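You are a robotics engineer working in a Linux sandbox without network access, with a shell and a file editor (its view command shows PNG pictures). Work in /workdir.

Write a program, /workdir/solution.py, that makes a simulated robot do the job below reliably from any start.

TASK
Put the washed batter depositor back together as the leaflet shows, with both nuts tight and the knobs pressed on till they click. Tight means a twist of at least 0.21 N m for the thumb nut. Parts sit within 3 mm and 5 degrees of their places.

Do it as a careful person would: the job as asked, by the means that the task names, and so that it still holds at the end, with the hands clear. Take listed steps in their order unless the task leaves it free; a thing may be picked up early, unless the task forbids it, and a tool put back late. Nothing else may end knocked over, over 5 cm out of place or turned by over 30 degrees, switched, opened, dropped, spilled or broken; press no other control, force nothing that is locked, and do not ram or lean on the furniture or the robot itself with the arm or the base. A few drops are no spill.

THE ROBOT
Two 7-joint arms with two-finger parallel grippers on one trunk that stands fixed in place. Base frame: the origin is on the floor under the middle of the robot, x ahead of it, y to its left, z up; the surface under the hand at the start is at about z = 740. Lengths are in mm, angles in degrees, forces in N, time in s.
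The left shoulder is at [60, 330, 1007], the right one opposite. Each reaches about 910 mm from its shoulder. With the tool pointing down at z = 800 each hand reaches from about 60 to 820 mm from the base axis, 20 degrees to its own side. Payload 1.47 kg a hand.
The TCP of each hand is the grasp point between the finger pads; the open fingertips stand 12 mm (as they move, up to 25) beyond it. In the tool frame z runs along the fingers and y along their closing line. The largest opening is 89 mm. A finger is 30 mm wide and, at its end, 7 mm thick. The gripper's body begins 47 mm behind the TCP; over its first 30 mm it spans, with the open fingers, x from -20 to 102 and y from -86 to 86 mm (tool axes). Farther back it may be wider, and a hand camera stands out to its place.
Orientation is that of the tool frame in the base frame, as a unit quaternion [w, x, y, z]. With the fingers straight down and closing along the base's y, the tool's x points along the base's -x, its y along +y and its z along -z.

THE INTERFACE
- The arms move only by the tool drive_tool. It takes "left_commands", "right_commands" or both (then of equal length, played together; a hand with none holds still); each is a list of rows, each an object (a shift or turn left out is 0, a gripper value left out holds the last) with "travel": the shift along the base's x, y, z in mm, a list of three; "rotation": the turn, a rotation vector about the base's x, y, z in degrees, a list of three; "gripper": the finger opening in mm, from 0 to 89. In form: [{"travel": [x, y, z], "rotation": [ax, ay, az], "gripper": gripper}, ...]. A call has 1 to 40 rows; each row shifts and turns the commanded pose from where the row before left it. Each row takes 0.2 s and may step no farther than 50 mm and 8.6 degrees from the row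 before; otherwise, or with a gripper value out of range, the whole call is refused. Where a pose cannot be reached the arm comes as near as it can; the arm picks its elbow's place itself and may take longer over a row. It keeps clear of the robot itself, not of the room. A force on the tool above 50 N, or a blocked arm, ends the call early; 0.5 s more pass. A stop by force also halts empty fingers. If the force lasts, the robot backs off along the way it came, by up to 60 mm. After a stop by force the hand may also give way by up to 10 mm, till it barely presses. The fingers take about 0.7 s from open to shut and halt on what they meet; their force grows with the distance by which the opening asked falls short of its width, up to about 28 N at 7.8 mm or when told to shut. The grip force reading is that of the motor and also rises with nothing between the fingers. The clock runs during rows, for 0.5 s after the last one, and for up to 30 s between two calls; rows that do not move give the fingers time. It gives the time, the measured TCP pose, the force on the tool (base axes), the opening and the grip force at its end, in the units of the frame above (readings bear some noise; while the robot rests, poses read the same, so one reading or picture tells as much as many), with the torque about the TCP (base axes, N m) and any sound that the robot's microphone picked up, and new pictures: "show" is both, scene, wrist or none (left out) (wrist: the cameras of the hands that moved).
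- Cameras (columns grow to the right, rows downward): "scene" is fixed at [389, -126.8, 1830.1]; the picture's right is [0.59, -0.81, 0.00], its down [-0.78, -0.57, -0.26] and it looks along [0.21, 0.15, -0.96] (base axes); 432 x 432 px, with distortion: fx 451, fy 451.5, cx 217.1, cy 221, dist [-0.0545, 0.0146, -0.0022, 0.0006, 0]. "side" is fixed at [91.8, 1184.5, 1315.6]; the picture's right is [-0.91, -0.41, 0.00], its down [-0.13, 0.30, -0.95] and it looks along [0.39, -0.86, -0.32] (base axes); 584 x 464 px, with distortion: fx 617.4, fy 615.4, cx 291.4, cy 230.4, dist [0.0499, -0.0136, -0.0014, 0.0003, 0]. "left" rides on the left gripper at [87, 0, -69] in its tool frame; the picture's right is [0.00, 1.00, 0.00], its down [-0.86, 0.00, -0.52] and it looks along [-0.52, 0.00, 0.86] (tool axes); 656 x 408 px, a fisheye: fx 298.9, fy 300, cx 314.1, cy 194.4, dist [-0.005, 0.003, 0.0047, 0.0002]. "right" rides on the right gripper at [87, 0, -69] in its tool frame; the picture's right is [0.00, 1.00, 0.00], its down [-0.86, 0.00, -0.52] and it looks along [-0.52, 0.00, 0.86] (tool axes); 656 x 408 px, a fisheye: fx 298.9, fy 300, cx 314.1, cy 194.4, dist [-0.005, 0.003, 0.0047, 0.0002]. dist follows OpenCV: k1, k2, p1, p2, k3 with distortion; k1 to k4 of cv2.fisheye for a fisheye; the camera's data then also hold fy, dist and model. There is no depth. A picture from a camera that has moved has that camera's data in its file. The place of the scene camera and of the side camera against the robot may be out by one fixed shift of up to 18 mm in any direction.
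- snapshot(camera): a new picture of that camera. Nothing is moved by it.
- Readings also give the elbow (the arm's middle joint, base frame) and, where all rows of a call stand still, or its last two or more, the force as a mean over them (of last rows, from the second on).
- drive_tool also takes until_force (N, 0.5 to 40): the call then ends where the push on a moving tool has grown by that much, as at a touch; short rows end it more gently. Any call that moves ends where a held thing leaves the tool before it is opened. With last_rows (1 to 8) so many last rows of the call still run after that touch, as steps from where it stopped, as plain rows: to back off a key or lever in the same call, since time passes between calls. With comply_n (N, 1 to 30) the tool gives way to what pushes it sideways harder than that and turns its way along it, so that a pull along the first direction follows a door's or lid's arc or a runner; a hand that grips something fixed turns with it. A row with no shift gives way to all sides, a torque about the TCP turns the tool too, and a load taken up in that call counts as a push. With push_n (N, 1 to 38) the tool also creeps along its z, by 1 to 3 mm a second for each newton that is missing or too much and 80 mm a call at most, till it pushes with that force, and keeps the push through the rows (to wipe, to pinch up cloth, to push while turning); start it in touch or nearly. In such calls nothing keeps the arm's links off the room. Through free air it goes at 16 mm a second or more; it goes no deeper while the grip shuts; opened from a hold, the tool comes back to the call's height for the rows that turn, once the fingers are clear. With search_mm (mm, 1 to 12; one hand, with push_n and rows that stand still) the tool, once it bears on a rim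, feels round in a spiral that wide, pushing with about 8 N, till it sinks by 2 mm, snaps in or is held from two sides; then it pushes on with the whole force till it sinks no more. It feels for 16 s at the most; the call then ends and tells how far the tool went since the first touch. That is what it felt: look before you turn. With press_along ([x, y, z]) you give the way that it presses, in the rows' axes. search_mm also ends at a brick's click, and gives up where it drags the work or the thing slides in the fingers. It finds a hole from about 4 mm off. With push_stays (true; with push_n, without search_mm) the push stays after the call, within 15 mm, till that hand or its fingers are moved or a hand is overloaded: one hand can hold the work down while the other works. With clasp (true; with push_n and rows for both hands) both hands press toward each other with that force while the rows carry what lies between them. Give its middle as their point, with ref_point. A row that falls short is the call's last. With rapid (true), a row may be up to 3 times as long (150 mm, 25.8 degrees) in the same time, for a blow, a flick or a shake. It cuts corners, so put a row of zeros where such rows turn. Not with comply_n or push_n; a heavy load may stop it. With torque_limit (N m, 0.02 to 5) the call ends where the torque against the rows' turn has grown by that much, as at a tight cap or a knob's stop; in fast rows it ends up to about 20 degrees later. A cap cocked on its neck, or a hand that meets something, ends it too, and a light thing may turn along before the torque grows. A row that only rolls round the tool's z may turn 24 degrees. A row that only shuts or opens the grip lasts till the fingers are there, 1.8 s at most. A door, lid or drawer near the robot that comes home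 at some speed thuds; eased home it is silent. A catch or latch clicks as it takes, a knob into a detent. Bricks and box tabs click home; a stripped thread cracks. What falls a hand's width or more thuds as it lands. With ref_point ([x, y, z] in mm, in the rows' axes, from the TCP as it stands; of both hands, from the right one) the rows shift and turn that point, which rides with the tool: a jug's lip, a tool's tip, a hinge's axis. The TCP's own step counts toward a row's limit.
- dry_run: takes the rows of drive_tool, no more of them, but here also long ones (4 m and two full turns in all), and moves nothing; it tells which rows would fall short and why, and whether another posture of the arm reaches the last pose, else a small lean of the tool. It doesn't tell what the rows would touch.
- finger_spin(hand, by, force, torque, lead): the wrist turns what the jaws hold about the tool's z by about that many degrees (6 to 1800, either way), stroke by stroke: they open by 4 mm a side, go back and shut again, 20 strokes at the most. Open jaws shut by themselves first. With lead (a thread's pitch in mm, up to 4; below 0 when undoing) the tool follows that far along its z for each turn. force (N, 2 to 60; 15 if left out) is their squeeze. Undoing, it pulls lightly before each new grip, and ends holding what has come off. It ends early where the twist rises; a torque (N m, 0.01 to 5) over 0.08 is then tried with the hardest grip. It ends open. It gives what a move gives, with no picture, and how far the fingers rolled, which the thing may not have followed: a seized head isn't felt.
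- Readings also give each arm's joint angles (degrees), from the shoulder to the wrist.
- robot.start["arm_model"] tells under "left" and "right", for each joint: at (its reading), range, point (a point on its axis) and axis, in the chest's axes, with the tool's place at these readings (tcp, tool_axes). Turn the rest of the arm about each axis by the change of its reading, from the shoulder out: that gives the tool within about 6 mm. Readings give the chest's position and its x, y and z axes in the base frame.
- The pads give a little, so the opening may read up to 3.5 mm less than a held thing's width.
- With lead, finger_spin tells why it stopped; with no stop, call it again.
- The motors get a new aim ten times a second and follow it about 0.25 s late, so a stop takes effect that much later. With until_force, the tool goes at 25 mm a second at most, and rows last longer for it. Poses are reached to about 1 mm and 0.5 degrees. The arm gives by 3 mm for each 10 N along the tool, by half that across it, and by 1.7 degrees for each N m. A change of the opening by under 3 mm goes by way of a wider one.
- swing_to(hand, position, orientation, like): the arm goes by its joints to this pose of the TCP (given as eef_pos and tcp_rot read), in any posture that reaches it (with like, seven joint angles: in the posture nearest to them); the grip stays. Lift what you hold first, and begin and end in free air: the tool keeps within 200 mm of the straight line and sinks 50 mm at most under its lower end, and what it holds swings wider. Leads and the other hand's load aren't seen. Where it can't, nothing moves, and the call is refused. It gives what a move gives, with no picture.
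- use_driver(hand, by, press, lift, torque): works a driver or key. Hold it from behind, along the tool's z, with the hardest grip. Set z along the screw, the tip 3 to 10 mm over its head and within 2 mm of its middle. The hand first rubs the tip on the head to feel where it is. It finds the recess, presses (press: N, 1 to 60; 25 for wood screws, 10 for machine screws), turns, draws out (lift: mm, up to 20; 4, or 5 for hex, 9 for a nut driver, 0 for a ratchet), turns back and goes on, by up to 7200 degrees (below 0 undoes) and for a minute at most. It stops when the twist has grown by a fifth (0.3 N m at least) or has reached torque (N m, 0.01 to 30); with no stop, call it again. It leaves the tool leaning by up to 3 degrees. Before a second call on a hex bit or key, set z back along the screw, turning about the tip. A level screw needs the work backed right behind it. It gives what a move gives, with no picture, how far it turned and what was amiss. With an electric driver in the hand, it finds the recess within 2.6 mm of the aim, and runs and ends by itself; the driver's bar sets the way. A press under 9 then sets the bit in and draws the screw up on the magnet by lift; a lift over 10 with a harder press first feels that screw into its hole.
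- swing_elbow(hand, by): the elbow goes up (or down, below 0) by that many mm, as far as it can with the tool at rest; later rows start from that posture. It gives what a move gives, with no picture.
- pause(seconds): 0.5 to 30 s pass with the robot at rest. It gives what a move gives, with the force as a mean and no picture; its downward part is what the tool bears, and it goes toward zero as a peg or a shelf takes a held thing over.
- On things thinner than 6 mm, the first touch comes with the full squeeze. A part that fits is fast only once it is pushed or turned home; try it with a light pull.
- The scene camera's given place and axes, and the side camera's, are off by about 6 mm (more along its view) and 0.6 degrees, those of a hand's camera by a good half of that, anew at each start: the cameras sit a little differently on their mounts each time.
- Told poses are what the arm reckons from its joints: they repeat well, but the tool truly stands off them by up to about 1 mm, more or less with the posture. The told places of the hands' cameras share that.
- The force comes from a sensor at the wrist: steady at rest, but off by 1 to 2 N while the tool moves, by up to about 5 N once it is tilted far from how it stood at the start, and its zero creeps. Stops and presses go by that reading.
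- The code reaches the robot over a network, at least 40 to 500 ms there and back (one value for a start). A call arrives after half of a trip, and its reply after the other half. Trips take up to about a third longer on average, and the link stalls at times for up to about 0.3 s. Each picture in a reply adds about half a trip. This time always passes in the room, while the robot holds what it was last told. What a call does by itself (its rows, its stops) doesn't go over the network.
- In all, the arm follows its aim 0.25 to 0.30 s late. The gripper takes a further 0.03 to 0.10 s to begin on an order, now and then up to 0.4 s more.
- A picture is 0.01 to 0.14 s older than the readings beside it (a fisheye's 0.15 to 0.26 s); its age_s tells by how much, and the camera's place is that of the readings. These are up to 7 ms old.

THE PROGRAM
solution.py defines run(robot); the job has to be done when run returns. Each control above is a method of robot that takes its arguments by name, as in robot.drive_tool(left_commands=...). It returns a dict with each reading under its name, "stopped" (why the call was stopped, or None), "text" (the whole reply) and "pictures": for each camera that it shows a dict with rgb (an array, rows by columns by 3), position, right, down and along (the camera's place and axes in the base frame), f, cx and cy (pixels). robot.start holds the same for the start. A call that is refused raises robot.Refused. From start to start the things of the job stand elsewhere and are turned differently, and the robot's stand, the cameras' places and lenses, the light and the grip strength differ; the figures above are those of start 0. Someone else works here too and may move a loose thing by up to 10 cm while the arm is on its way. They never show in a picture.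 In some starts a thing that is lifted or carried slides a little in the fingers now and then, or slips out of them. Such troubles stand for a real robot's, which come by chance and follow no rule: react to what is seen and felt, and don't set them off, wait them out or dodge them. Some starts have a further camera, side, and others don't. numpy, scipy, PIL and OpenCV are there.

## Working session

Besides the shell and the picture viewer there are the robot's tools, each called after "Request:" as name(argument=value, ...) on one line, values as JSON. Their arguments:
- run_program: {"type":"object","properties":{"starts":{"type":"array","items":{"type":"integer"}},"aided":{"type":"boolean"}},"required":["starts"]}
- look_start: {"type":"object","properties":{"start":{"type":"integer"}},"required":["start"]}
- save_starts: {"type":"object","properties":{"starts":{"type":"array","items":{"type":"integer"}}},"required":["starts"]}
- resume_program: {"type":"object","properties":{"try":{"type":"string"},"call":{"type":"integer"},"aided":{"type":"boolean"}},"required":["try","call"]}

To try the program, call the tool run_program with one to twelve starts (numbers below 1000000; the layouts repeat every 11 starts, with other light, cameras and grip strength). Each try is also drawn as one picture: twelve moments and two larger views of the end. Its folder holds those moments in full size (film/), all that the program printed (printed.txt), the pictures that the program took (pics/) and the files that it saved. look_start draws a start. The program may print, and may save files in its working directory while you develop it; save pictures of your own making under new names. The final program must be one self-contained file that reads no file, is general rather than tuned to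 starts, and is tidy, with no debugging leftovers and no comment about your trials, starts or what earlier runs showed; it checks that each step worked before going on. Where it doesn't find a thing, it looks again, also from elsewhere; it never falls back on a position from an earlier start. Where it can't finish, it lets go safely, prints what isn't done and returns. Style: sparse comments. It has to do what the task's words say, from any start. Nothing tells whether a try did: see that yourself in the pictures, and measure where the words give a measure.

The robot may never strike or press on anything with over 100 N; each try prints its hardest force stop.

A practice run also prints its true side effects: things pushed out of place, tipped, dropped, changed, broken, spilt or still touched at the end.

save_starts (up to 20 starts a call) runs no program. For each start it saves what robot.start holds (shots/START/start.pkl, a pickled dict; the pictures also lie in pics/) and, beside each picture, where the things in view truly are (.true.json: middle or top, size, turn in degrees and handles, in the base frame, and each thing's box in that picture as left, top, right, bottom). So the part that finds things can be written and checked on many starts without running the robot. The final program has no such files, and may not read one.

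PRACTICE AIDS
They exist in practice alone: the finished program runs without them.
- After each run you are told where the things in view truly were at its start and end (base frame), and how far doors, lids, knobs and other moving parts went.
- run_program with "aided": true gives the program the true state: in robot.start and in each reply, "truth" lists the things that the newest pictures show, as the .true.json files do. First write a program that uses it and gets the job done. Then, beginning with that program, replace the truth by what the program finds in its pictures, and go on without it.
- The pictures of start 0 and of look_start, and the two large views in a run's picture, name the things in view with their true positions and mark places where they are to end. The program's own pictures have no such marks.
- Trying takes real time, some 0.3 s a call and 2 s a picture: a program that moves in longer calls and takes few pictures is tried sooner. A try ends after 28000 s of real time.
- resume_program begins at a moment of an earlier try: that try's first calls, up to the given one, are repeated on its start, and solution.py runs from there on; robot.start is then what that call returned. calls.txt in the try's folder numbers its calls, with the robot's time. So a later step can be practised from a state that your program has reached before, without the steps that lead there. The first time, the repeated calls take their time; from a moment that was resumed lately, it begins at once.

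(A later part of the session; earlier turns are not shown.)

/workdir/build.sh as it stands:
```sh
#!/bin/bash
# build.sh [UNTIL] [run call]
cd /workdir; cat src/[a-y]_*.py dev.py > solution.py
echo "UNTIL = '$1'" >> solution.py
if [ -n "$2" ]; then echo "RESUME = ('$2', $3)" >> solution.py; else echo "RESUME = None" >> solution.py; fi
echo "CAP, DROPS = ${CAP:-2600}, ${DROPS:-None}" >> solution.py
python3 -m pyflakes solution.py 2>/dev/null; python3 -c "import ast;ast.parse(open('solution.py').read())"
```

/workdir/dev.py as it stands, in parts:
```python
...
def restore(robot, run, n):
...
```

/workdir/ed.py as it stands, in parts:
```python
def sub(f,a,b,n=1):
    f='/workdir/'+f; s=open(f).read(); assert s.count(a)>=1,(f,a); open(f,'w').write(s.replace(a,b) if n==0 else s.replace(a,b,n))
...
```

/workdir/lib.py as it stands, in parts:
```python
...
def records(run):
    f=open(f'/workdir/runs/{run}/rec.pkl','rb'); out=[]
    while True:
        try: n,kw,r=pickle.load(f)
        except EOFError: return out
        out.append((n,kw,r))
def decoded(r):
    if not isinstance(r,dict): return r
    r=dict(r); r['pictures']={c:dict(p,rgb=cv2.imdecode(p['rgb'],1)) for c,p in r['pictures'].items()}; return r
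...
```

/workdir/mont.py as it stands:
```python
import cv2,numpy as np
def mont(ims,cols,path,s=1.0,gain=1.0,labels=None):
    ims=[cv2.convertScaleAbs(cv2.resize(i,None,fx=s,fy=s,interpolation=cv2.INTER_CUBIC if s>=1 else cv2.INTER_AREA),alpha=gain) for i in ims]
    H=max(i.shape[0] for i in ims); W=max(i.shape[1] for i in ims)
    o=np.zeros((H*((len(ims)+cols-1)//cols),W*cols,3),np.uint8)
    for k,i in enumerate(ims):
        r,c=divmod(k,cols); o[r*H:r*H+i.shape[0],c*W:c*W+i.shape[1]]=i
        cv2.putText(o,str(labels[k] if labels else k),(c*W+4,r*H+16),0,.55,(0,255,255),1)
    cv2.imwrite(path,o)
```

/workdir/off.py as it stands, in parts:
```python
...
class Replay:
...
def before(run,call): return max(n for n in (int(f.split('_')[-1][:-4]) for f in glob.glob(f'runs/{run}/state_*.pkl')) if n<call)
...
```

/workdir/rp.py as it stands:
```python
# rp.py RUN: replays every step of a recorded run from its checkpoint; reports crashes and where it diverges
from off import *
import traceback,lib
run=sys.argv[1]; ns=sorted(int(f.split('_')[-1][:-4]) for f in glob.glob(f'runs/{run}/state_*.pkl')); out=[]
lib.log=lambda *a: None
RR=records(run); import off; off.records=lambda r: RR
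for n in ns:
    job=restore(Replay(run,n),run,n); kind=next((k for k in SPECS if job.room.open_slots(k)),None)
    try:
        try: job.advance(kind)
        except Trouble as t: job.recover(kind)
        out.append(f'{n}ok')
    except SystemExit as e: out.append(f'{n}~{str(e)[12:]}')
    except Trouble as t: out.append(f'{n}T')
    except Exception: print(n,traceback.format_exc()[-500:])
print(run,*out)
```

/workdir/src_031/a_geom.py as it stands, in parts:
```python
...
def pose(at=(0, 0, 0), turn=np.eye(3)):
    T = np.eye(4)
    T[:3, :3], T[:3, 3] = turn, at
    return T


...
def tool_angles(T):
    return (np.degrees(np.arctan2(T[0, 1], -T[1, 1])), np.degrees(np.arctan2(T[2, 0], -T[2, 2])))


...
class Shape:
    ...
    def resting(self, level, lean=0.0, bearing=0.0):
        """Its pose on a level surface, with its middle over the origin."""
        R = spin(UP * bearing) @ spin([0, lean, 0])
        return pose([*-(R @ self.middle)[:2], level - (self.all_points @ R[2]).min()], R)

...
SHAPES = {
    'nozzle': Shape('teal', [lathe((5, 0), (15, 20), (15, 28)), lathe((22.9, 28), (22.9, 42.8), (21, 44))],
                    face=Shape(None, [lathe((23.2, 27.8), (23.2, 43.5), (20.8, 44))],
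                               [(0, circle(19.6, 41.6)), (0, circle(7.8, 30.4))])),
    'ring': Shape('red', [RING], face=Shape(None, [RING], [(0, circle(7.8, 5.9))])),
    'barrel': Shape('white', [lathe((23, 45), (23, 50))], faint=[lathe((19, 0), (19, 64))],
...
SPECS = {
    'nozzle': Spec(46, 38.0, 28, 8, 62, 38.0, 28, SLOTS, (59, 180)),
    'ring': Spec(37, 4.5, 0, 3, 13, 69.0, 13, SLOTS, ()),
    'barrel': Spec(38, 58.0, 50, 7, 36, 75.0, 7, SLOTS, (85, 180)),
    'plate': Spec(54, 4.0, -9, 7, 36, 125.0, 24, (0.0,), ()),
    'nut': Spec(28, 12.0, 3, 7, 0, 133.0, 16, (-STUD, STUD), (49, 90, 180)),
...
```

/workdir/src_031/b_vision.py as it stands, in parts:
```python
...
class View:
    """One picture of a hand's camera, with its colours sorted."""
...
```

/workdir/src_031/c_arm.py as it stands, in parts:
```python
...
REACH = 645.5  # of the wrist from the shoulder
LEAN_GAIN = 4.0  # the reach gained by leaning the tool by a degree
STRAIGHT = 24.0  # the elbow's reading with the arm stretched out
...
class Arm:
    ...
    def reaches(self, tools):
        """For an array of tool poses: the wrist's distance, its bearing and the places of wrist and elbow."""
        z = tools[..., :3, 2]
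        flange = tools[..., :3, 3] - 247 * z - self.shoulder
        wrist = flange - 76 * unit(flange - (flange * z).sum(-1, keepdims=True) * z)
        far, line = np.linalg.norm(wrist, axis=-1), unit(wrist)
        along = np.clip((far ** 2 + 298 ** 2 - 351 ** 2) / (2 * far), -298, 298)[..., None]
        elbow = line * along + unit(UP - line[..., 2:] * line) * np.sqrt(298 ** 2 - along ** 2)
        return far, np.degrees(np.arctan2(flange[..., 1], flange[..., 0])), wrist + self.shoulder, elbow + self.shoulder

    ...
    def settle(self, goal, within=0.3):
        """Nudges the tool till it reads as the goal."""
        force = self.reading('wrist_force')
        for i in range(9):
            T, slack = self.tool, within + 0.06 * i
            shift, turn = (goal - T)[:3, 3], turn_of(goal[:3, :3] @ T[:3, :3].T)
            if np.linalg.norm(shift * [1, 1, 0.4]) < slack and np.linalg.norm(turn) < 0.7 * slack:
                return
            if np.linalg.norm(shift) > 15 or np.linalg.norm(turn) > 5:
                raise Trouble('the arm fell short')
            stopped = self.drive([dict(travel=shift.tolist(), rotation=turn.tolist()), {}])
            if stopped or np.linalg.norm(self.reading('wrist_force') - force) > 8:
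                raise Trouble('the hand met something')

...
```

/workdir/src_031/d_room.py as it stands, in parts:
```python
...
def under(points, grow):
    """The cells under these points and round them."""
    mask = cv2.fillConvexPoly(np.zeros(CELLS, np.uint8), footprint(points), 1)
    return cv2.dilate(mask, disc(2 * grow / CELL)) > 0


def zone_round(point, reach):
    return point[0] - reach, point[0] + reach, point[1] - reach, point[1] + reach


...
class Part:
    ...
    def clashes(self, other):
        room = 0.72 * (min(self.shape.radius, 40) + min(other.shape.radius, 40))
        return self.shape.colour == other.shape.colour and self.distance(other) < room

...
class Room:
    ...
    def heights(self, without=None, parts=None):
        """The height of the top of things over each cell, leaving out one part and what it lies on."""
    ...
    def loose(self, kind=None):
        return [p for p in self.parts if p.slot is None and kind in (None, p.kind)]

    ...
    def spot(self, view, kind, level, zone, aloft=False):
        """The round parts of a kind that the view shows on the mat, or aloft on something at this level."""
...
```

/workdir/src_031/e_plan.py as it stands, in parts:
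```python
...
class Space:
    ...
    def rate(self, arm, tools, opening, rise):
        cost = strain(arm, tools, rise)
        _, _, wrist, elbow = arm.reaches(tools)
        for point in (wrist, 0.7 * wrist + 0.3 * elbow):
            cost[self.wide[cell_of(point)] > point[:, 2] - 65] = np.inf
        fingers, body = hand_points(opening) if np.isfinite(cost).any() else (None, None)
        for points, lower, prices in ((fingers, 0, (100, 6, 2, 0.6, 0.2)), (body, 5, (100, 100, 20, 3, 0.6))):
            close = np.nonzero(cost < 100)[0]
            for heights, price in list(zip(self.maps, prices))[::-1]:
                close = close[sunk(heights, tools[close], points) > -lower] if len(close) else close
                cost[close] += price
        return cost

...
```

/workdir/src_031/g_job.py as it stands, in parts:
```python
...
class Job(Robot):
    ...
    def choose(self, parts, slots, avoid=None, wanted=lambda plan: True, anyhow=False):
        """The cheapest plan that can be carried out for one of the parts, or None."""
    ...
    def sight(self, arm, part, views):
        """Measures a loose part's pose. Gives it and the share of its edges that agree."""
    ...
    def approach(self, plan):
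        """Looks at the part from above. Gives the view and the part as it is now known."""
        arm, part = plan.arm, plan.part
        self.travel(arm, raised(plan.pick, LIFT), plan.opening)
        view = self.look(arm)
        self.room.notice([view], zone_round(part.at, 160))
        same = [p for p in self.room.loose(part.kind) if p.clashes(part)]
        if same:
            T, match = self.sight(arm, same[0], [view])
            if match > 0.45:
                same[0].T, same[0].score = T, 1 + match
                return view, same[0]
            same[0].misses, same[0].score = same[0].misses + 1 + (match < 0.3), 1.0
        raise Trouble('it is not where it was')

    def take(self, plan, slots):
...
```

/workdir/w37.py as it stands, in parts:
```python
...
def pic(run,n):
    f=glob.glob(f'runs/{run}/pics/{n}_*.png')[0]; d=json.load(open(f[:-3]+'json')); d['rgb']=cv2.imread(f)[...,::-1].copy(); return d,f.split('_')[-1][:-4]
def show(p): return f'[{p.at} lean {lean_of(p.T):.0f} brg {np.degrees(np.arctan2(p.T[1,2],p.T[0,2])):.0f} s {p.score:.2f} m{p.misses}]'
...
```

```bash
cd /workdir && cat ed.py && python3 - <<'E'
from ed import *
sub('src/g_job.py','''        if same:
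            T, match = self.sight(arm, same[0], [view])
            if match > 0.45:
''','''        if same:
            guesses = [same[0]]
            if part.kind == 'nozzle':  # lying, it has much the same outline however it is turned
                others = self.room.spot(view, part.kind, arm.frame[2, 3], zone_round(part.at, 30))
                guesses += filter(same[0].clashes, [part] + others)
            T, match = max((self.sight(arm, guess, [view]) for guess in guesses), key=lambda f: f[1])
            if match > 0.45:
''')
sub('src/e_plan.py','''        for point in (wrist, 0.7 * wrist + 0.3 * elbow):
''','''        # with the tool leaning far, the wrist may flip to the underside of its flange
        flipped = apply_each(tools, (0, 0, -FLANGE)) - WRIST * tools[:, :3, 0] * np.sign(tools[:, 2:3, 0])
        for point in (wrist, 0.7 * wrist + 0.3 * elbow, np.where(abs(tools[:, 2:3, 0]) > 0.7, flipped, wrist)):
''')
sub('src/e_plan.py','apply_each(tools, (0, 0, -FLANGE))','(tools @ [0, 0, -FLANGE, 1])[:, :3]')
sub('src/c_arm.py','''LEAN_GAIN =''','''FLANGE, WRIST = 247.0, 76.0  # the wrist stands so far behind the TCP and so far beside the tool's axis
LEAN_GAIN =''')
sub('src/c_arm.py','- 247 * z','- FLANGE * z')
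sub('src/c_arm.py','flange - 76 *','flange - WRIST *')
sub('src/c_arm.py',"'the arm fell short'","'the hand is not where it has to be'")
E
cat > w39.py <<'E'
from w37 import *
import lib
lib.log=lambda *a:None
run='032_start119'
def guesses(job,arm,v,part):
    out=[part]+[p for p in job.room.spot(v,'nozzle',arm.frame[2,3],zone_round(part.at,30)) if p.clashes(part)]
    fs=sorted((job.sight(arm,g,[v]) for g in out),key=lambda f:-f[1])
    return len(out),[show(Part('nozzle',T,m)) for T,m in fs[:2]], [show(Part('nozzle',T,m)) for T,m in fs if abs(np.degrees(np.arctan2(T[1,2],T[0,2]))+60)>12][:1]
job=restore(Replay(run,138),run,138); wrong=Part('nozzle',pose((532.4,89.3,0))@SHAPES['nozzle'].resting(740,59,-88))
for n in (173,178,187,191,289,382,473):
    d,side=pic('031_start119',n); arm=job.arms[side=='left']; v=View(d,57,arm.fix); print(n,*guesses(job,arm,v,wrong))
run='032_start130'; job=restore(Replay(run,142),run,142); R=records(run); arm=job.arms[1]
v=View(decoded(R[146][2])['pictures']['left'],57,arm.fix); print(146,*guesses(job,arm,v,job.room.loose('nozzle')[0]))
E
python3 w39.py 2>&1 | cut -c1-260
```

```text
def sub(f,a,b,n=1):
    f='/workdir/'+f; s=open(f).read(); assert s.count(a)>=1,(f,a); open(f,'w').write(s.replace(a,b) if n==0 else s.replace(a,b,n))
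def between(f,a,b,new):
    f='/workdir/'+f; s=open(f).read(); i=s.index(a); j=s.index(b,i+1) if b else len(s); open(f,'w').write(s[:i]+new+s[j:])
173 6 ['[[526.4  83.5 758. ] lean 66 brg -60 s 0.75 m0]', '[[531.7  79.4 758.3] lean 48 brg -72 s 0.71 m0]'] ['[[536.4  78.4 758.3] lean 45 brg -102 s 0.69 m0]']
178 2 ['[[526.4  83.7 758.8] lean 68 brg -60 s 0.61 m0]', '[[530.3  86.8 756.9] lean 59 brg -85 s 0.25 m0]'] ['[[530.3  86.8 756.9] lean 59 brg -85 s 0.25 m0]']
187 6 ['[[526.2  83.4 758. ] lean 66 brg -59 s 0.79 m0]', '[[525.1  76.6 757.6] lean 48 brg -35 s 0.63 m0]'] ['[[525.1  76.6 757.6] lean 48 brg -35 s 0.63 m0]']
191 3 ['[[526.4  83.4 758.9] lean 69 brg -59 s 0.65 m0]', '[[526.4  83.4 758.9] lean 69 brg -59 s 0.63 m0]'] ['[[532.9  84.4 756.9] lean 52 brg -85 s 0.22 m0]']
289 2 ['[[525.5  83.8 756.6] lean 70 brg -60 s 0.78 m0]', '[[529.9  86.8 756.6] lean 59 brg -86 s 0.23 m0]'] ['[[529.9  86.8 756.6] lean 59 brg -86 s 0.23 m0]']
382 2 ['[[526.3  83.9 759.1] lean 70 brg -61 s 0.67 m0]', '[[528.2  87.1 756.6] lean 62 brg -79 s 0.34 m0]'] ['[[528.2  87.1 756.6] lean 62 brg -79 s 0.34 m0]']
473 6 ['[[526.9  84.4 758.1] lean 68 brg -62 s 0.71 m0]', '[[526.7  84.  758.4] lean 69 brg -61 s 0.65 m0]'] ['[[538.2  81.6 756.8] lean 58 brg -133 s 0.48 m0]']
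146 6 ['[[525.7  81.3 757.4] lean 64 brg -61 s 0.78 m0]', '[[525.3  81.7 756.9] lean 65 brg -61 s 0.71 m0]'] ['[[535.2  76.1 758. ] lean 45 brg -102 s 0.68 m0]']
```

```bash
cd /workdir && cat > w40.py <<'E'
# plans for random fallen parts: cost, tilts, and the lowest wrist the joints would give
from off import *
import lib
lib.log=lambda *a:None
rng=np.random.default_rng(1); out=[]
for run,n in (('032_start122',338),('032_start130',142),('032_start126',95)):
  n=before(run,n+1)
  for kind,lean in (('barrel',85),('barrel',180),('knob',90),('knob',180),('nut',49),('nut',180),('piston',96),('nozzle',59),('nozzle',180)):
    for _ in range(2):
        job=restore(Replay(run,n),run,n); H=job.room.heights()
        while True:
            p=Part(kind,pose((rng.uniform(420,800),rng.uniform(-200,480),0))@SHAPES[kind].resting(740,lean,rng.uniform(0,360)),1.5)
            if H[under(p.points,3)].max()<741: break
        job.room.parts.append(p); plan=job.choose([p],SPECS[kind].slots)
        out.append(f'{kind[:3]}{lean}:'+('-' if plan is None else f'{plan.cost:.0f}/{tool_angles(plan.pick)[1]:.0f}>{tool_angles(plan.place)[1]:.0f}'))
print(*out)
E
(SRC=src_031 timeout 560 python3 w40.py > /tmp/a.txt 2>&1 &) ; timeout 560 python3 w40.py > /tmp/b.txt 2>&1; sleep 10; python3 - <<'E'
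a,b=open('/tmp/a.txt').read().split(),open('/tmp/b.txt').read().split()
print(len(a),len(b),'none',sum(x.endswith(':-') for x in a),sum(x.endswith(':-') for x in b))
for x,y in zip(a,b):
    if x!=y: print(x,'=>',y,end='; ')
E
```

```text
54 54 none 2 2
bar85:14/-0>76 => bar85:14/-6>70; bar180:25/-24>66 => bar180:25/54>-36; bar180:25/-24>66 => bar180:27/42>-34; 
```

```bash
cd /workdir && ./build.sh none && for r in 032_start130 032_start126; do (timeout 500 python3 rp.py $r > /tmp/rp_$r.txt 2>&1 &) ; done; sleep 150; cat /tmp/rp_032*; cp -r src src_033
```

```text
032_start126 67ok 88ok 99ok 123~134 145ok 171ok 198ok 225ok 254ok 279ok 304ok 329ok 359ok 387ok 421ok 441ok 481ok 510ok 535ok 560ok 588ok 617ok 642ok
032_start130 67ok 89ok 114ok 142~149 155ok 182ok 208ok 234ok 257ok 280ok 306ok 322ok 326ok 355ok 394ok 421ok 460ok 493ok 522ok 547ok 575ok 606ok 634ok 660ok
```

Request:
run_program(starts=[134,135,136,137,138,139,140,141,142,143], aided=true)

```text
start 134: the program ran to its end; ended at 1477 s after 649 calls; force stops 0; side effects: none; picture: runs/033_start134/film.png
truly, at the start (base frame, mm): nozzle middle [753.0, 189.0, 762.0], turned 102.0 degrees; seal ring middle [378.0, 209.0, 743.0], turned -127.0 degrees; barrel middle [699.0, 382.0, 772.0], turned -135.0 degrees; piston middle [549.0, 554.0, 792.0], turned 26.0 degrees; nozzle middle [783.0, 89.0, 762.0], turned -153.0 degrees; seal ring middle [498.0, -107.0, 743.0], turned 9.0 degrees; barrel middle [547.0, 385.0, 772.0], turned -10.0 degrees; piston middle [530.0, 485.0, 792.0], turned -10.0 degrees; nozzle middle [663.0, 471.0, 762.0], turned 110.0 degrees; seal ring middle [580.0, -43.0, 743.0], turned -78.0 degrees; barrel middle [564.0, 197.0, 772.0], turned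 93.0 degrees; piston middle [805.0, 357.0, 792.0], turned 85.0 degrees; clamp plate middle [678.0, -192.0, 760.0], turned 0.0 degrees; push bar middle [661.0, -259.0, 760.0], turned 3.0 degrees; knob middle [603.0, 102.0, 750.0], turned 70.0 degrees; knob middle [538.0, -301.0, 750.0], turned 52.0 degrees
truly, at the end (base frame, mm): nozzle middle [678.0, 70.0, 800.0], turned -32.0 degrees; seal ring middle [677.0, 131.0, 812.0], turned 121.0 degrees; barrel middle [677.0, 70.0, 847.0], turned -158.0 degrees; piston middle [678.0, 70.0, 867.0], turned 32.0 degrees; nozzle middle [677.0, 8.0, 800.0], turned 124.0 degrees; seal ring middle [677.0, 8.0, 812.0], turned 48.0 degrees; barrel middle [677.0, 132.0, 847.0], turned -40.0 degrees; piston middle [677.0, 132.0, 867.0], turned -55.0 degrees; nozzle middle [677.0, 132.0, 800.0], turned 95.0 degrees; seal ring middle [677.0, 70.0, 812.0], turned -62.0 degrees; barrel middle [677.0, 8.0, 847.0], turned 161.0 degrees; piston middle [678.0, 8.0, 867.0], turned 2.0 degrees; clamp plate middle [677.0, 71.0, 869.0], turned 90.0 degrees; push bar middle [678.0, 70.0, 904.0], turned 90.0 degrees; knob middle [677.0, 132.0, 918.0], turned 176.0 degrees; knob middle [678.0, 8.0, 918.0], turned 77.0 degrees
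A piston is not fitted yet: it slipped from the fingers.

start 135: the program ran to its end; ended at 1449 s after 622 calls; force stops 0; side effects: none; picture: runs/033_start135/film.png
truly, at the start (base frame, mm): nozzle middle [578.0, -95.0, 768.0], turned 97.0 degrees; seal ring middle [513.0, -103.0, 743.0], turned 115.0 degrees; barrel middle [683.0, 338.0, 772.0], turned 109.0 degrees; piston middle [417.0, -39.0, 792.0], turned -130.0 degrees; nozzle middle [795.0, 53.0, 762.0], turned -32.0 degrees; seal ring middle [508.0, -405.0, 743.0], turned 140.0 degrees; barrel middle [620.0, 202.0, 772.0], turned 176.0 degrees; piston middle [402.0, 183.0, 792.0], turned 89.0 degrees; nozzle middle [747.0, 218.0, 762.0], turned 160.0 degrees; seal ring middle [593.0, -101.0, 743.0], turned 180.0 degrees; barrel middle [475.0, 114.0, 772.0], turned 138.0 degrees; piston middle [860.0, 248.0, 792.0], turned 113.0 degrees; clamp plate middle [678.0, -392.0, 760.0], turned 0.0 degrees; push bar middle [654.0, -462.0, 760.0], turned 7.0 degrees; knob middle [568.0, 13.0, 750.0], turned -173.0 degrees; knob middle [588.0, -316.0, 750.0], turned -19.0 degrees
truly, at the end (base frame, mm): nozzle middle [678.0, -192.0, 800.0], turned 157.0 degrees; seal ring middle [678.0, -193.0, 812.0], turned -15.0 degrees; barrel middle [678.0, -68.0, 847.0], turned 42.0 degrees; piston middle [678.0, -193.0, 867.0], turned 141.0 degrees; nozzle middle [678.0, -130.0, 800.0], turned -69.0 degrees; seal ring middle [678.0, -131.0, 812.0], turned 49.0 degrees; barrel middle [678.0, -130.0, 847.0], turned -177.0 degrees; piston middle [678.0, -67.0, 867.0], turned -31.0 degrees; nozzle middle [678.0, -68.0, 800.0], turned 92.0 degrees; seal ring middle [678.0, -67.0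, 812.0], turned 126.0 degrees; barrel middle [678.0, -192.0, 847.0], turned 168.0 degrees; piston middle [678.0, -130.0, 867.0], turned 53.0 degrees; clamp plate middle [678.0, -130.0, 869.0], turned -90.0 degrees; push bar middle [678.0, -130.0, 904.0], turned -90.0 degrees; knob middle [678.0, -130.0, 918.0], turned 165.0 degrees; knob middle [678.0, -193.0, 918.0], turned -116.0 degrees

start 136: the program ran to its end; ended at 2601 s after 1060 calls; force stops 0; side effects: none; picture: runs/033_start136/film.png
truly, at the start (base frame, mm): nozzle middle [486.0, 3.0, 762.0], turned 80.0 degrees; seal ring middle [491.0, -183.0, 743.0], turned -8.0 degrees; barrel middle [506.0, 99.0, 772.0], turned -45.0 degrees; piston middle [809.0, 269.0, 792.0], turned -174.0 degrees; nozzle middle [526.0, 338.0, 762.0], turned 178.0 degrees; seal ring middle [465.0, 181.0, 743.0], turned 2.0 degrees; barrel middle [737.0, 316.0, 772.0], turned 157.0 degrees; piston middle [732.0, 397.0, 792.0], turned -72.0 degrees; nozzle middle [735.0, 119.0, 762.0], turned -141.0 degrees; seal ring middle [437.0, 254.0, 743.0], turned -102.0 degrees; barrel middle [628.0, 304.0, 772.0], turned -91.0 degrees; piston middle [523.0, 402.0, 792.0], turned -2.0 degrees; clamp plate middle [678.0, -292.0, 760.0], turned 0.0 degrees; push bar middle [702.0, -358.0, 760.0], turned 2.0 degrees; knob middle [634.0, -206.0, 750.0], turned 84.0 degrees; knob middle [777.0, -150.0, 750.0], turned 52.0 degrees
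truly, at the end (base frame, mm): nozzle middle [678.0, 32.0, 800.0], turned -33.0 degrees; seal ring middle [677.0, -92.0, 812.0], turned 172.0 degrees; barrel middle [678.0, -30.0, 847.0], turned -29.0 degrees; piston middle [809.0, 269.0, 792.0], turned -174.0 degrees; nozzle middle [678.0, -30.0, 800.0], turned 176.0 degrees; seal ring middle [677.0, 32.0, 812.0], turned -120.0 degrees; barrel middle [677.0, 32.0, 847.0], turned 149.0 degrees; piston middle [732.0, 397.0, 792.0], turned -72.0 degrees; nozzle middle [678.0, -92.0, 800.0], turned -40.0 degrees; seal ring middle [678.0, -29.0, 812.0], turned -60.0 degrees; barrel middle [678.0, -92.0, 847.0], turned -76.0 degrees; piston middle [523.0, 402.0, 792.0], turned -2.0 degrees; clamp plate middle [678.0, -29.0, 869.0], turned 90.0 degrees; push bar middle [702.0, -358.0, 760.0], turned 2.0 degrees; knob middle [634.0, -206.0, 750.0], turned 84.0 degrees; knob middle [379.0, 70.0, 750.0], turned -8.0 degrees
A nozzle is not fitted yet: it slipped from the fingers.
A nozzle is not fitted yet: it lies another way up.
A nozzle is not fitted yet: it has moved.
A nozzle is not fitted yet: it slipped from the fingers.
A nut is not fitted yet: it was not found, or there is no way to take it.
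A nut is not fitted yet: it was not found, or there is no way to take it.
A nut is not fitted yet: it was not found, or there is no way to take it.
A nut is not fitted yet: it was not found, or there is no way to take it.
A nut is not fitted yet: it was not found, or there is no way to take it.
A nut is not fitted yet: it was not found, or there is no way to take it.
A nut is not fitted yet: it was not found, or there is no way to take it.

start 137: the program ran to its end; ended at 1665 s after 643 calls; force stops 0; side effects: none; picture: runs/033_start137/film.png
truly, at the start (base frame, mm): nozzle middle [615.0, 232.0, 762.0], turned 73.0 degrees; seal ring middle [788.0, 28.0, 743.0], turned -160.0 degrees; barrel middle [536.0, 135.0, 772.0], turned 66.0 degrees; piston middle [446.0, 245.0, 792.0], turned 101.0 degrees; nozzle middle [761.0, 104.0, 762.0], turned -167.0 degrees; seal ring middle [777.0, 265.0, 743.0], turned 145.0 degrees; barrel middle [537.0, 254.0, 772.0], turned 84.0 degrees; piston middle [652.0, 478.0, 792.0], turned -56.0 degrees; nozzle middle [754.0, 251.0, 762.0], turned 139.0 degrees; seal ring middle [568.0, 421.0, 743.0], turned -85.0 degrees; barrel middle [664.0, 616.0, 772.0], turned 91.0 degrees; piston middle [822.0, 410.0, 792.0], turned -31.0 degrees; clamp plate middle [678.0, -142.0, 760.0], turned 0.0 degrees; push bar middle [658.0, -207.0, 760.0], turned 1.0 degrees; knob middle [449.0, 149.0, 750.0], turned 175.0 degrees; knob middle [598.0, -64.0, 750.0], turned -50.0 degrees
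truly, at the end (base frame, mm): nozzle middle [678.0, 182.0, 800.0], turned -16.0 degrees; barrel middle [678.0, 120.0, 847.0], turned 59.0 degrees; piston middle [678.0, 120.0, 867.0], turned 63.0 degrees; nozzle middle [678.0, 58.0, 800.0], turned 103.0 degrees; seal ring middle [678.0, 58.0, 812.0], turned 53.0 degrees; barrel middle [679.0, 182.0, 847.0], turned 84.0 degrees; piston middle [678.0, 182.0, 867.0], turned -86.0 degrees; nozzle middle [678.0, 120.0, 800.0], turned -4.0 degrees; seal ring middle [678.0, 120.0, 812.0], turned -114.0 degrees; barrel middle [678.0, 58.0, 847.0], turned 54.0 degrees; piston middle [678.0, 59.0, 867.0], turned -114.0 degrees; clamp plate middle [679.0, 121.0, 869.0], turned 90.0 degrees; push bar middle [679.0, 120.0, 904.0], turned 90.0 degrees; knob middle [678.0, 120.0, 918.0], turned 48.0 degrees; knob middle [678.0, 182.0, 918.0], turned -65.0 degrees; knob middle [678.0, 59.0, 918.0], turned -44.0 degrees

start 138: the program ran to its end; ended at 1430 s after 619 calls; force stops 0; side effects: none; picture: runs/033_start138/film.png
truly, at the start (base frame, mm): nozzle middle [476.0, 123.0, 762.0], turned 135.0 degrees; seal ring middle [742.0, -88.0, 743.0], turned 90.0 degrees; barrel middle [775.0, 324.0, 772.0], turned 118.0 degrees; piston middle [695.0, 330.0, 792.0], turned -175.0 degrees; nozzle middle [566.0, -18.0, 762.0], turned 59.0 degrees; seal ring middle [583.0, 288.0, 743.0], turned 72.0 degrees; barrel middle [700.0, 394.0, 772.0], turned 99.0 degrees; piston middle [613.0, 482.0, 792.0], turned 148.0 degrees; nozzle middle [627.0, 360.0, 762.0], turned 111.0 degrees; seal ring middle [516.0, 224.0, 743.0], turned 89.0 degrees; barrel middle [835.0, 187.0, 772.0], turned -159.0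 degrees; piston middle [481.0, 295.0, 792.0], turned 116.0 degrees; clamp plate middle [678.0, -292.0, 760.0], turned 0.0 degrees; push bar middle [678.0, -359.0, 760.0], turned -2.0 degrees; knob middle [778.0, -217.0, 750.0], turned 29.0 degrees; knob middle [828.0, -131.0, 750.0], turned -141.0 degrees
truly, at the end (base frame, mm): nozzle middle [679.0, 32.0, 800.0], turned 142.0 degrees; seal ring middle [678.0, -92.0, 812.0], turned 7.0 degrees; barrel middle [678.0, -30.0, 847.0], turned 79.0 degrees; piston middle [678.0, 32.0, 867.0], turned -145.0 degrees; nozzle middle [678.0, -92.0, 800.0], turned -2.0 degrees; seal ring middle [678.0, -29.0, 812.0], turned 100.0 degrees; barrel middle [678.0, 32.0, 847.0], turned 91.0 degrees; piston middle [678.0, -30.0, 867.0], turned 111.0 degrees; nozzle middle [678.0, -29.0, 800.0], turned 36.0 degrees; seal ring middle [678.0, 32.0, 812.0], turned -17.0 degrees; barrel middle [678.0, -92.0, 847.0], turned 148.0 degrees; piston middle [678.0, -92.0, 867.0], turned 146.0 degrees; clamp plate middle [677.0, -30.0, 869.0], turned 90.0 degrees; push bar middle [678.0, -30.0, 904.0], turned 90.0 degrees; knob middle [678.0, -30.0, 918.0], turned -31.0 degrees; knob middle [678.0, 32.0, 918.0], turned 174.0 degrees

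start 139: the program ran to its end; ended at 1587 s after 636 calls; force stops 0; side effects: none; picture: runs/033_start139/film.png
truly, at the start (base frame, mm): nozzle middle [454.0, 30.0, 762.0], turned 110.0 degrees; seal ring middle [541.0, -89.0, 743.0], turned 19.0 degrees; barrel middle [520.0, 174.0, 772.0], turned 133.0 degrees; piston middle [564.0, 540.0, 792.0], turned 38.0 degrees; nozzle middle [599.0, 431.0, 762.0], turned 138.0 degrees; seal ring middle [584.0, 56.0, 743.0], turned 72.0 degrees; barrel middle [387.0, 133.0, 772.0], turned 26.0 degrees; piston middle [782.0, 203.0, 792.0], turned 133.0 degrees; nozzle middle [740.0, 74.0, 762.0], turned 152.0 degrees; seal ring middle [438.0, -134.0, 743.0], turned -40.0 degrees; barrel middle [754.0, 396.0, 772.0], turned -92.0 degrees; piston middle [692.0, 368.0, 792.0], turned 172.0 degrees; clamp plate middle [678.0, -192.0, 760.0], turned 0.0 degrees; push bar middle [677.0, -266.0, 760.0], turned -1.0 degrees; knob middle [791.0, -89.0, 750.0], turned -94.0 degrees; knob middle [470.0, -53.0, 750.0], turned -60.0 degrees
truly, at the end (base frame, mm): nozzle middle [677.0, 132.0, 800.0], turned 118.0 degrees; seal ring middle [677.0, 71.0, 812.0], turned 6.0 degrees; barrel middle [677.0, 71.0, 847.0], turned 59.0 degrees; piston middle [677.0, 70.0, 867.0], turned 61.0 degrees; nozzle middle [677.0, 70.0, 800.0], turned 116.0 degrees; seal ring middle [677.0, 132.0, 812.0], turned 97.0 degrees; barrel middle [678.0, 132.0, 847.0], turned 19.0 degrees; piston middle [678.0, 8.0, 867.0], turned 73.0 degrees; nozzle middle [678.0, 8.0, 800.0], turned 53.0 degrees; seal ring middle [679.0, 8.0, 812.0], turned 44.0 degrees; barrel middle [678.0, 8.0, 847.0], turned -137.0 degrees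; piston middle [678.0, 132.0, 867.0], turned 45.0 degrees; clamp plate middle [678.0, 70.0, 869.0], turned 90.0 degrees; push bar middle [678.0, 71.0, 904.0], turned 90.0 degrees; knob middle [677.0, 70.0, 918.0], turned -139.0 degrees; knob middle [678.0, 132.0, 918.0], turned 173.0 degrees

start 140: the program ran to its end; ended at 1572 s after 690 calls; force stops 0; side effects: none; picture: runs/033_start140/film.png
truly, at the start (base frame, mm): nozzle middle [523.0, 453.0, 762.0], turned 56.0 degrees; seal ring middle [760.0, 232.0, 743.0], turned -130.0 degrees; barrel middle [451.0, 228.0, 772.0], turned 71.0 degrees; piston middle [785.0, 418.0, 792.0], turned -121.0 degrees; nozzle middle [596.0, 138.0, 762.0], turned 176.0 degrees; seal ring middle [557.0, 203.0, 743.0], turned 118.0 degrees; barrel middle [763.0, 152.0, 772.0], turned -159.0 degrees; piston middle [667.0, 436.0, 792.0], turned 102.0 degrees; nozzle middle [546.0, 69.0, 762.0], turned 71.0 degrees; seal ring middle [568.0, -56.0, 743.0], turned 44.0 degrees; barrel middle [492.0, 361.0, 772.0], turned 48.0 degrees; piston middle [613.0, 549.0, 792.0], turned 5.0 degrees; clamp plate middle [677.0, -197.0, 760.0], turned -1.0 degrees; push bar middle [692.0, -271.0, 760.0], turned -2.0 degrees; knob middle [738.0, -116.0, 750.0], turned 53.0 degrees; knob middle [763.0, 80.0, 750.0], turned 150.0 degrees
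truly, at the end (base frame, mm): nozzle middle [678.0, 8.0, 800.0], turned 71.0 degrees; seal ring middle [677.0, 8.0, 812.0], turned -110.0 degrees; barrel middle [678.0, 8.0, 847.0], turned 146.0 degrees; piston middle [678.0, 7.0, 867.0], turned 179.0 degrees; nozzle middle [678.0, 69.0, 800.0], turned 48.0 degrees; seal ring middle [678.0, 70.0, 812.0], turned 81.0 degrees; barrel middle [678.0, 70.0, 847.0], turned 51.0 degrees; piston middle [678.0, 70.0, 867.0], turned 58.0 degrees; nozzle middle [678.0, 131.0, 800.0], turned 79.0 degrees; seal ring middle [678.0, 131.0, 812.0], turned 10.0 degrees; barrel middle [678.0, 132.0, 847.0], turned 34.0 degrees; piston middle [678.0, 131.0, 867.0], turned -62.0 degrees; clamp plate middle [678.0, 71.0, 869.0], turned 90.0 degrees; push bar middle [678.0, 70.0, 904.0], turned 90.0 degrees; knob middle [678.0, 7.0, 918.0], turned -22.0 degrees; knob middle [678.0, 70.0, 918.0], turned 60.0 degrees
A ring is not fitted yet: it slipped from the fingers.

start 141: the program ran to its end; ended at 1772 s after 669 calls; force stops 0; side effects: none; picture: runs/033_start141/film.png
truly, at the start (base frame, mm): nozzle middle [525.0, 83.0, 760.0], turned 42.0 degrees; seal ring middle [522.0, 366.0, 743.0], turned -40.0 degrees; barrel middle [479.0, 277.0, 772.0], turned -76.0 degrees; piston middle [761.0, 457.0, 792.0], turned 49.0 degrees; nozzle middle [536.0, 199.0, 762.0], turned 71.0 degrees; seal ring middle [784.0, 42.0, 743.0], turned 45.0 degrees; barrel middle [609.0, 536.0, 772.0], turned 141.0 degrees; piston middle [783.0, 343.0, 792.0], turned -40.0 degrees; nozzle middle [597.0, 417.0, 762.0], turned 118.0 degrees; seal ring middle [513.0, 108.0, 743.0], turned 29.0 degrees; barrel middle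 [685.0, 410.0, 772.0], turned -40.0 degrees; piston middle [730.0, 513.0, 792.0], turned -165.0 degrees; clamp plate middle [678.0, -192.0, 760.0], turned 0.0 degrees; push bar middle [678.0, -267.0, 760.0], turned -4.0 degrees; knob middle [588.0, 102.0, 750.0], turned 58.0 degrees; knob middle [594.0, 40.0, 750.0], turned -57.0 degrees
truly, at the end (base frame, mm): nozzle middle [678.0, 8.0, 800.0], turned 18.0 degrees; seal ring middle [677.0, 8.0, 812.0], turned -35.0 degrees; barrel middle [677.0, 132.0, 847.0], turned -92.0 degrees; piston middle [678.0, 9.0, 867.0], turned 12.0 degrees; nozzle middle [678.0, 132.0, 800.0], turned 78.0 degrees; seal ring middle [677.0, 132.0, 812.0], turned -52.0 degrees; barrel middle [677.0, 8.0, 847.0], turned 178.0 degrees; piston middle [678.0, 132.0, 867.0], turned -138.0 degrees; nozzle middle [678.0, 70.0, 800.0], turned 29.0 degrees; seal ring middle [678.0, 70.0, 812.0], turned 7.0 degrees; barrel middle [678.0, 71.0, 847.0], turned -69.0 degrees; piston middle [678.0, 71.0, 867.0], turned 135.0 degrees; clamp plate middle [678.0, 71.0, 869.0], turned 90.0 degrees; push bar middle [678.0, 70.0, 904.0], turned 90.0 degrees; knob middle [678.0, 71.0, 918.0], turned 73.0 degrees; knob middle [678.0, 9.0, 918.0], turned -161.0 degrees
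A ring is not fitted yet: it has moved.

start 142: the program ran to its end; ended at 1416 s after 632 calls; force stops 0; side effects: none; picture: runs/033_start142/film.png
truly, at the start (base frame, mm): nozzle middle [734.0, 143.0, 762.0], turned -152.0 degrees; seal ring middle [782.0, 38.0, 743.0], turned 134.0 degrees; barrel middle [576.0, 379.0, 772.0], turned 151.0 degrees; piston middle [423.0, 240.0, 792.0], turned 72.0 degrees; nozzle middle [581.0, 213.0, 762.0], turned -159.0 degrees; seal ring middle [390.0, 371.0, 743.0], turned -40.0 degrees; barrel middle [708.0, 458.0, 772.0], turned 124.0 degrees; piston middle [847.0, 464.0, 792.0], turned 161.0 degrees; nozzle middle [492.0, 237.0, 762.0], turned -135.0 degrees; seal ring middle [505.0, -170.0, 743.0], turned -180.0 degrees; barrel middle [827.0, 214.0, 772.0], turned 35.0 degrees; piston middle [638.0, 499.0, 792.0], turned 82.0 degrees; clamp plate middle [678.0, -192.0, 760.0], turned 0.0 degrees; push bar middle [661.0, -268.0, 760.0], turned 7.0 degrees; knob middle [501.0, -269.0, 750.0], turned 47.0 degrees; knob middle [775.0, -95.0, 750.0], turned -142.0 degrees
truly, at the end (base frame, mm): nozzle middle [678.0, 9.0, 800.0], turned 140.0 degrees; barrel middle [677.0, 132.0, 847.0], turned 121.0 degrees; piston middle [677.0, 132.0, 867.0], turned -33.0 degrees; nozzle middle [678.0, 132.0, 800.0], turned -158.0 degrees; seal ring middle [677.0, 133.0, 812.0], turned -170.0 degrees; barrel middle [678.0, 71.0, 847.0], turned -4.0 degrees; piston middle [677.0, 8.0, 867.0], turned 64.0 degrees; nozzle middle [678.0, 71.0, 800.0], turned 166.0 degrees; seal ring middle [678.0, 8.0, 812.0], turned -133.0 degrees; barrel middle [677.0, 8.0, 847.0], turned -40.0 degrees; piston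 middle [678.0, 71.0, 867.0], turned 52.0 degrees; clamp plate middle [678.0, 70.0, 869.0], turned 90.0 degrees; push bar middle [678.0, 71.0, 904.0], turned 90.0 degrees; knob middle [677.0, 8.0, 918.0], turned 137.0 degrees; knob middle [678.0, 71.0, 918.0], turned 120.0 degrees; knob middle [677.0, 132.0, 918.0], turned 115.0 degrees

start 143: the program ran to its end; ended at 1496 s after 669 calls; force stops 0; side effects: none; picture: runs/033_start143/film.png
truly, at the start (base frame, mm): nozzle middle [584.0, -50.0, 757.0], turned 10.0 degrees; seal ring middle [436.0, 208.0, 743.0], turned -164.0 degrees; barrel middle [502.0, 320.0, 772.0], turned 96.0 degrees; piston middle [505.0, 390.0, 792.0], turned -132.0 degrees; nozzle middle [537.0, 155.0, 762.0], turned 76.0 degrees; seal ring middle [446.0, -207.0, 743.0], turned 72.0 degrees; barrel middle [655.0, 441.0, 772.0], turned 47.0 degrees; piston middle [612.0, 361.0, 792.0], turned 122.0 degrees; nozzle middle [598.0, 49.0, 762.0], turned 139.0 degrees; seal ring middle [589.0, -5.0, 743.0], turned 10.0 degrees; barrel middle [736.0, 363.0, 772.0], turned -138.0 degrees; piston middle [770.0, 143.0, 792.0], turned 53.0 degrees; clamp plate middle [678.0, -242.0, 760.0], turned 0.0 degrees; push bar middle [680.0, -315.0, 760.0], turned 6.0 degrees; knob middle [504.0, -138.0, 750.0], turned 168.0 degrees; knob middle [469.0, 96.0, 750.0], turned -28.0 degrees
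truly, at the end (base frame, mm): nozzle middle [677.0, 20.0, 800.0], turned -146.0 degrees; seal ring middle [678.0, 82.0, 812.0], turned 67.0 degrees; barrel middle [678.0, -43.0, 847.0], turned 111.0 degrees; piston middle [678.0, 81.0, 867.0], turned -140.0 degrees; nozzle middle [678.0, 81.0, 800.0], turned -51.0 degrees; seal ring middle [678.0, -42.0, 812.0], turned 83.0 degrees; barrel middle [677.0, 19.0, 847.0], turned 77.0 degrees; piston middle [678.0, -42.0, 867.0], turned 85.0 degrees; nozzle middle [678.0, -42.0, 800.0], turned 102.0 degrees; seal ring middle [677.0, 20.0, 812.0], turned -9.0 degrees; barrel middle [678.0, 81.0, 847.0], turned -161.0 degrees; piston middle [677.0, 19.0, 867.0], turned 8.0 degrees; clamp plate middle [678.0, 20.0, 869.0], turned 90.0 degrees; push bar middle [678.0, 20.0, 904.0], turned 90.0 degrees; knob middle [678.0, -42.0, 918.0], turned 77.0 degrees; knob middle [678.0, 81.0, 918.0], turned -157.0 degrees
```

```bash
cd /workdir && cp final_031.py solution.py; ./S 033 200 | grep -v "^==" | tr '\n' '|'; echo; ./B 033_start136 60 620 170 | grep -v "in hand\|in slot\|lowered\|sight\|grip\|CHECK" | head -70
```

```text
504:piston[it slipped from the fi] ||133:nozzle[it slipped from the fi] 146:nozzle[it lies another way up] 160:nozzle[it has moved] 249:nozzle[it slipped from the fi] 503:nut[it was not found, or t] ++++++||||274:ring[it slipped from the fi] |149:ring[it has moved] |||
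68 level 740.04
69 cal [-3.65 3.78 -0.61] [676.84 -29.53 739.66] -0.09 0.94
69 flat [((0.92), ([ 678.02, -292.48, 764.83]), ([ 0. , 0. , 89.9])), ((0.9), ([ 678.02, -292.48, 764.83]), ([ 0. , 0. , 89.9])), ((0.89), ([ 678.02, -292.48, 764.83]), (
69 flat [((0.77), ([ 701.67, -358.29, 760.83]), ([ 0. , 0. , 91.6])), ((0.66), ([ 701.67, -358.29, 760.83]), ([ 0. , 0. , 91.6])), ((0.51), ([623.22, 164.04, 760.83]), ([
69 plan knob [ 777.74 -150.47 751.13] 0 right 9.49 [ 7.5 12. ] 35 None [-52.5 12. ] 0 [380.77 68.99]
69 walled in 13.67
76 plan knob [ 777.83 -150.35 751.13] 0 right 12.9 [ 7.5 12. ] 35 None [-52.5 12. ] 0 [380.77 68.99]
92 plan nut [809.69 100.84 749.83] 0 left 9.3 [-15. 24.] 39 None [-142.5 24. ] 0 [541.47 -88.87]
92 walled in 12.35
99 plan nut [809.89 101.04 748.66] 0 left 12.6 [-15. 24.] 39 None [-142.5 24. ] 0 [541.47 -88.87]
116 plan nut [766.31 -94.3 749.83] 0 right 9.13 [ 7.5 12. ] 39 None [-60. 12.] 0 [390.69 -21.19]
116 walled in 99
124 plan nut [766.47 -94.46 749.83] 0 right 12.54 [ 7.5 12. ] 39 None [-60. 12.] 0 [390.69 -21.19]
133 TROUBLE it slipped from the fingers
137 plan nut [758.85 -30.26 752.6 ] 49 right 26.76 [11. 16.] 38.87 None [-52.5 16. ] 49.0 [389.55 -22.55]
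137 walled in 99
141 plan nut [756.32 -30.41 752.77] 45 right 31.73 [-12.39 16. ] 39.84 None [-52.5 16. ] 45.27 [390.89 -22.14]
146 TROUBLE it lies another way up
150 plan nozzle [736.65 117.47 762.83] 0 left 6.37 [60. 0.] 57 62.0 [-52.59 0. ] 0 
158 plan nozzle [734.65 119. 761.66] 0 left 8.61 [60. 0.] 57 62.0 [-52.59 0. ] 0 
160 TROUBLE it has moved
164 plan nozzle [486.02 1.85 762.83] 0 left 0.1 [60. 0.] 57 62.0 [-52.59 0. ] 0 
169 plan nozzle [485.41 3.2 761.66] 0 left 4.1 [60. 0.] 57 62.0 [-52.59 0. ] 0 
187 plan nozzle [525.6 335.81 762.83] 0 left 0.98 [-75. 12.] 57 0.0 [-75.09 12. ] 0 
192 plan nozzle [525.83 338.19 761.66] 0 left 4.8 [-75. 12.] 57 0.0 [-75.09 12. ] 0 
214 plan nozzle [794.4 126.19 757.37] 59 left 24.99 [ 8.08 16. ] 56.8 None [ 0. 16.] 58.52 [445.17 -20. ]
218 plan nozzle [795.83 125.98 756.98] 62 left 28.5 [ 7.52 16. ] 56.8 None [ 0. 16.] 61.92 [444.93 -20. ]
234 plan nozzle [450.48 -19.63 757.37] 60 left 2.57 [-0.04 30. ] 57 -62.0 [ 89.91 -30.11] 0 
239 plan nozzle [449.09 -18.96 755.9 ] 58 left 6.37 [ 1.55 36. ] 57 -62.0 [ 97.41 -21.98] 0 
249 TROUBLE it slipped from the fingers
253 plan nozzle [443.04 -20.15 757.37] 57 right 2.42 [-14.79 36. ] 57 -62.0 [104.89 -21.08] 0 
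263 plan nozzle [443.87 -21.28 756.98] 57 right 5.63 [-14.98 36. ] 57 -62.0 [104.89 -20.73] 0 
286 plan ring [ 490.76 -183.65 743.83] 0 right 0.15 [105. 0.] 48 -62.0 [-82.61 0. ] 0 
291 plan ring [ 491.15 -183.45 743.83] 0 right 4.0 [105. 0.] 48 -62.0 [-82.61 0. ] 0 
311 plan ring [464.84 180.21 743.83] 0 left 0.72 [-15. 0.] 48 62.0 [-135.09 0. ] 0 
318 plan ring [464.19 181.29 742.66] 0 left 4.11 [-15. 0.] 48 62.0 [-135.09 0. ] 0 
334 plan ring [437.06 253.35 743.83] 0 left 1.7 [-120. 12.] 48 0.0 [-75.09 12. ] 0 
339 plan ring [436.28 253.7 742.66] 0 left 5.62 [-120. 12.] 48 0.0 [-75.09 12. ] 0 
359 plan barrel [737.37 314.83 788.33] 0 left 0.45 [-75. 6.] 49 62.0 [-82.59 6. ] 0 
364 plan barrel [736.11 316.59 787.16] 0 left 4.4 [-75. 6.] 49 62.0 [-82.59 6. ] 0 
382 plan barrel [504.26 100.11 788.33] 0 left 0.85 [-82.5 12. ] 49 0.0 [-67.59 12. ] 0 
387 plan barrel [505.18 100.24 787.16] 0 left 4.8 [-82.5 12. ] 49 0.0 [-67.59 12. ] 0 
397 SLID
401 searched [ 0.59 -0.52 1.18] [0.9 1.1 8.4]
404 plan barrel [627.46 304.28 788.33] 0 left 1.22 [-67.5 18. ] 49 -62.0 [-52.59 18. ] 0 
409 plan barrel [627.31 304.36 787.16] 0 left 5.2 [-67.5 18. ] 49 -62.0 [-52.59 18. ] 0 
431 plan plate [ 678.02 -292.48 764.83] 0 right 2.43 [-0.08 0. ] 65 0.0 [89.89 0. ] 0 
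437 plan plate [ 678.3 -292.54 764.83] 0 right 5.09 [-0.11 6. ] 65 0.0 [89.89 6. ] 0 
456 plan nut [542.01 -90.13 749.83] 0 right 0.61 [90. 0.] 39 -122.0 [112.39 0. ] 0 
461 plan nut [541.83 -90.08 749.83] 0 right 4.57 [90. 0.] 39 -122.0 [112.39 0. ] 0 
480 turned [ 0.54 -1.28 6.68] [-0.02 0.14 0.03]
481 pulled [ 0.54 -1.28 6.68] [ 4.8 -1.3 -4.1]
490 twisted 0.3 -14.6 [-0.09 0.1 -0.07] stopped in row 8 (right hand): the torque grew by the amount asked; the commanded pose is now the measured one
503 TROUBLE it was not found, or there is no way to take it
509 seek nut [721.8 33.6] [(([754.56, -30.33, 749.83]), 0, 1.3)]
511 seek nut [790. 48.] [(([756.95, -29.57, 749.83]), 0, 1.3)]
513 seek nut [590. 48.] [(([756.95, -29.57, 749.83]), 0, 1.3)]
518 seek nut [ 790. -142.] [(([758.08, -34.33, 749.73]), 0, 1.3)]
523 seek nut [790. 238.] [(([756.24, -26.09, 749.83]), 0, (1.77))]
528 seek nut [ 590. -142.] [(([756.24, -26.09, 749.83]), 0, (1.77))]
533 seek nut [590. 238.] [(([756.24, -26.09, 749.83]), 0, (1.77))]
538 seek nut [400. 48.] [(([756.24, -26.09, 749.83]), 0, (1.77))]
543 seek nut [ 400. -142.] [(([756.24, -26.09, 749.83]), 0, (1.77))]
548 seek nut [ 790. -332.] [(([756.24, -26.09, 749.83]), 0, (1.77))]
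550 seek nut [400. 238.] [(([756.24, -26.09, 749.83]), 0, (1.77))]
553 seek nut [ 590. -332.] [(([756.24, -26.09, 749.83]), 0, (1.77))]
558 seek nut [790. 428.] [(([756.24, -26.09, 749.83]), 0, (1.77))]
560 seek nut [590. 428.] [(([756.24, -26.09, 749.83]), 0, (1.77))]
562 seek nut [ 400. -332.] [(([756.24, -26.09, 749.83]), 0, (1.77))]
564 seek nut [400. 428.] [(([756.24, -26.09, 749.83]), 0, (1.77))]
```

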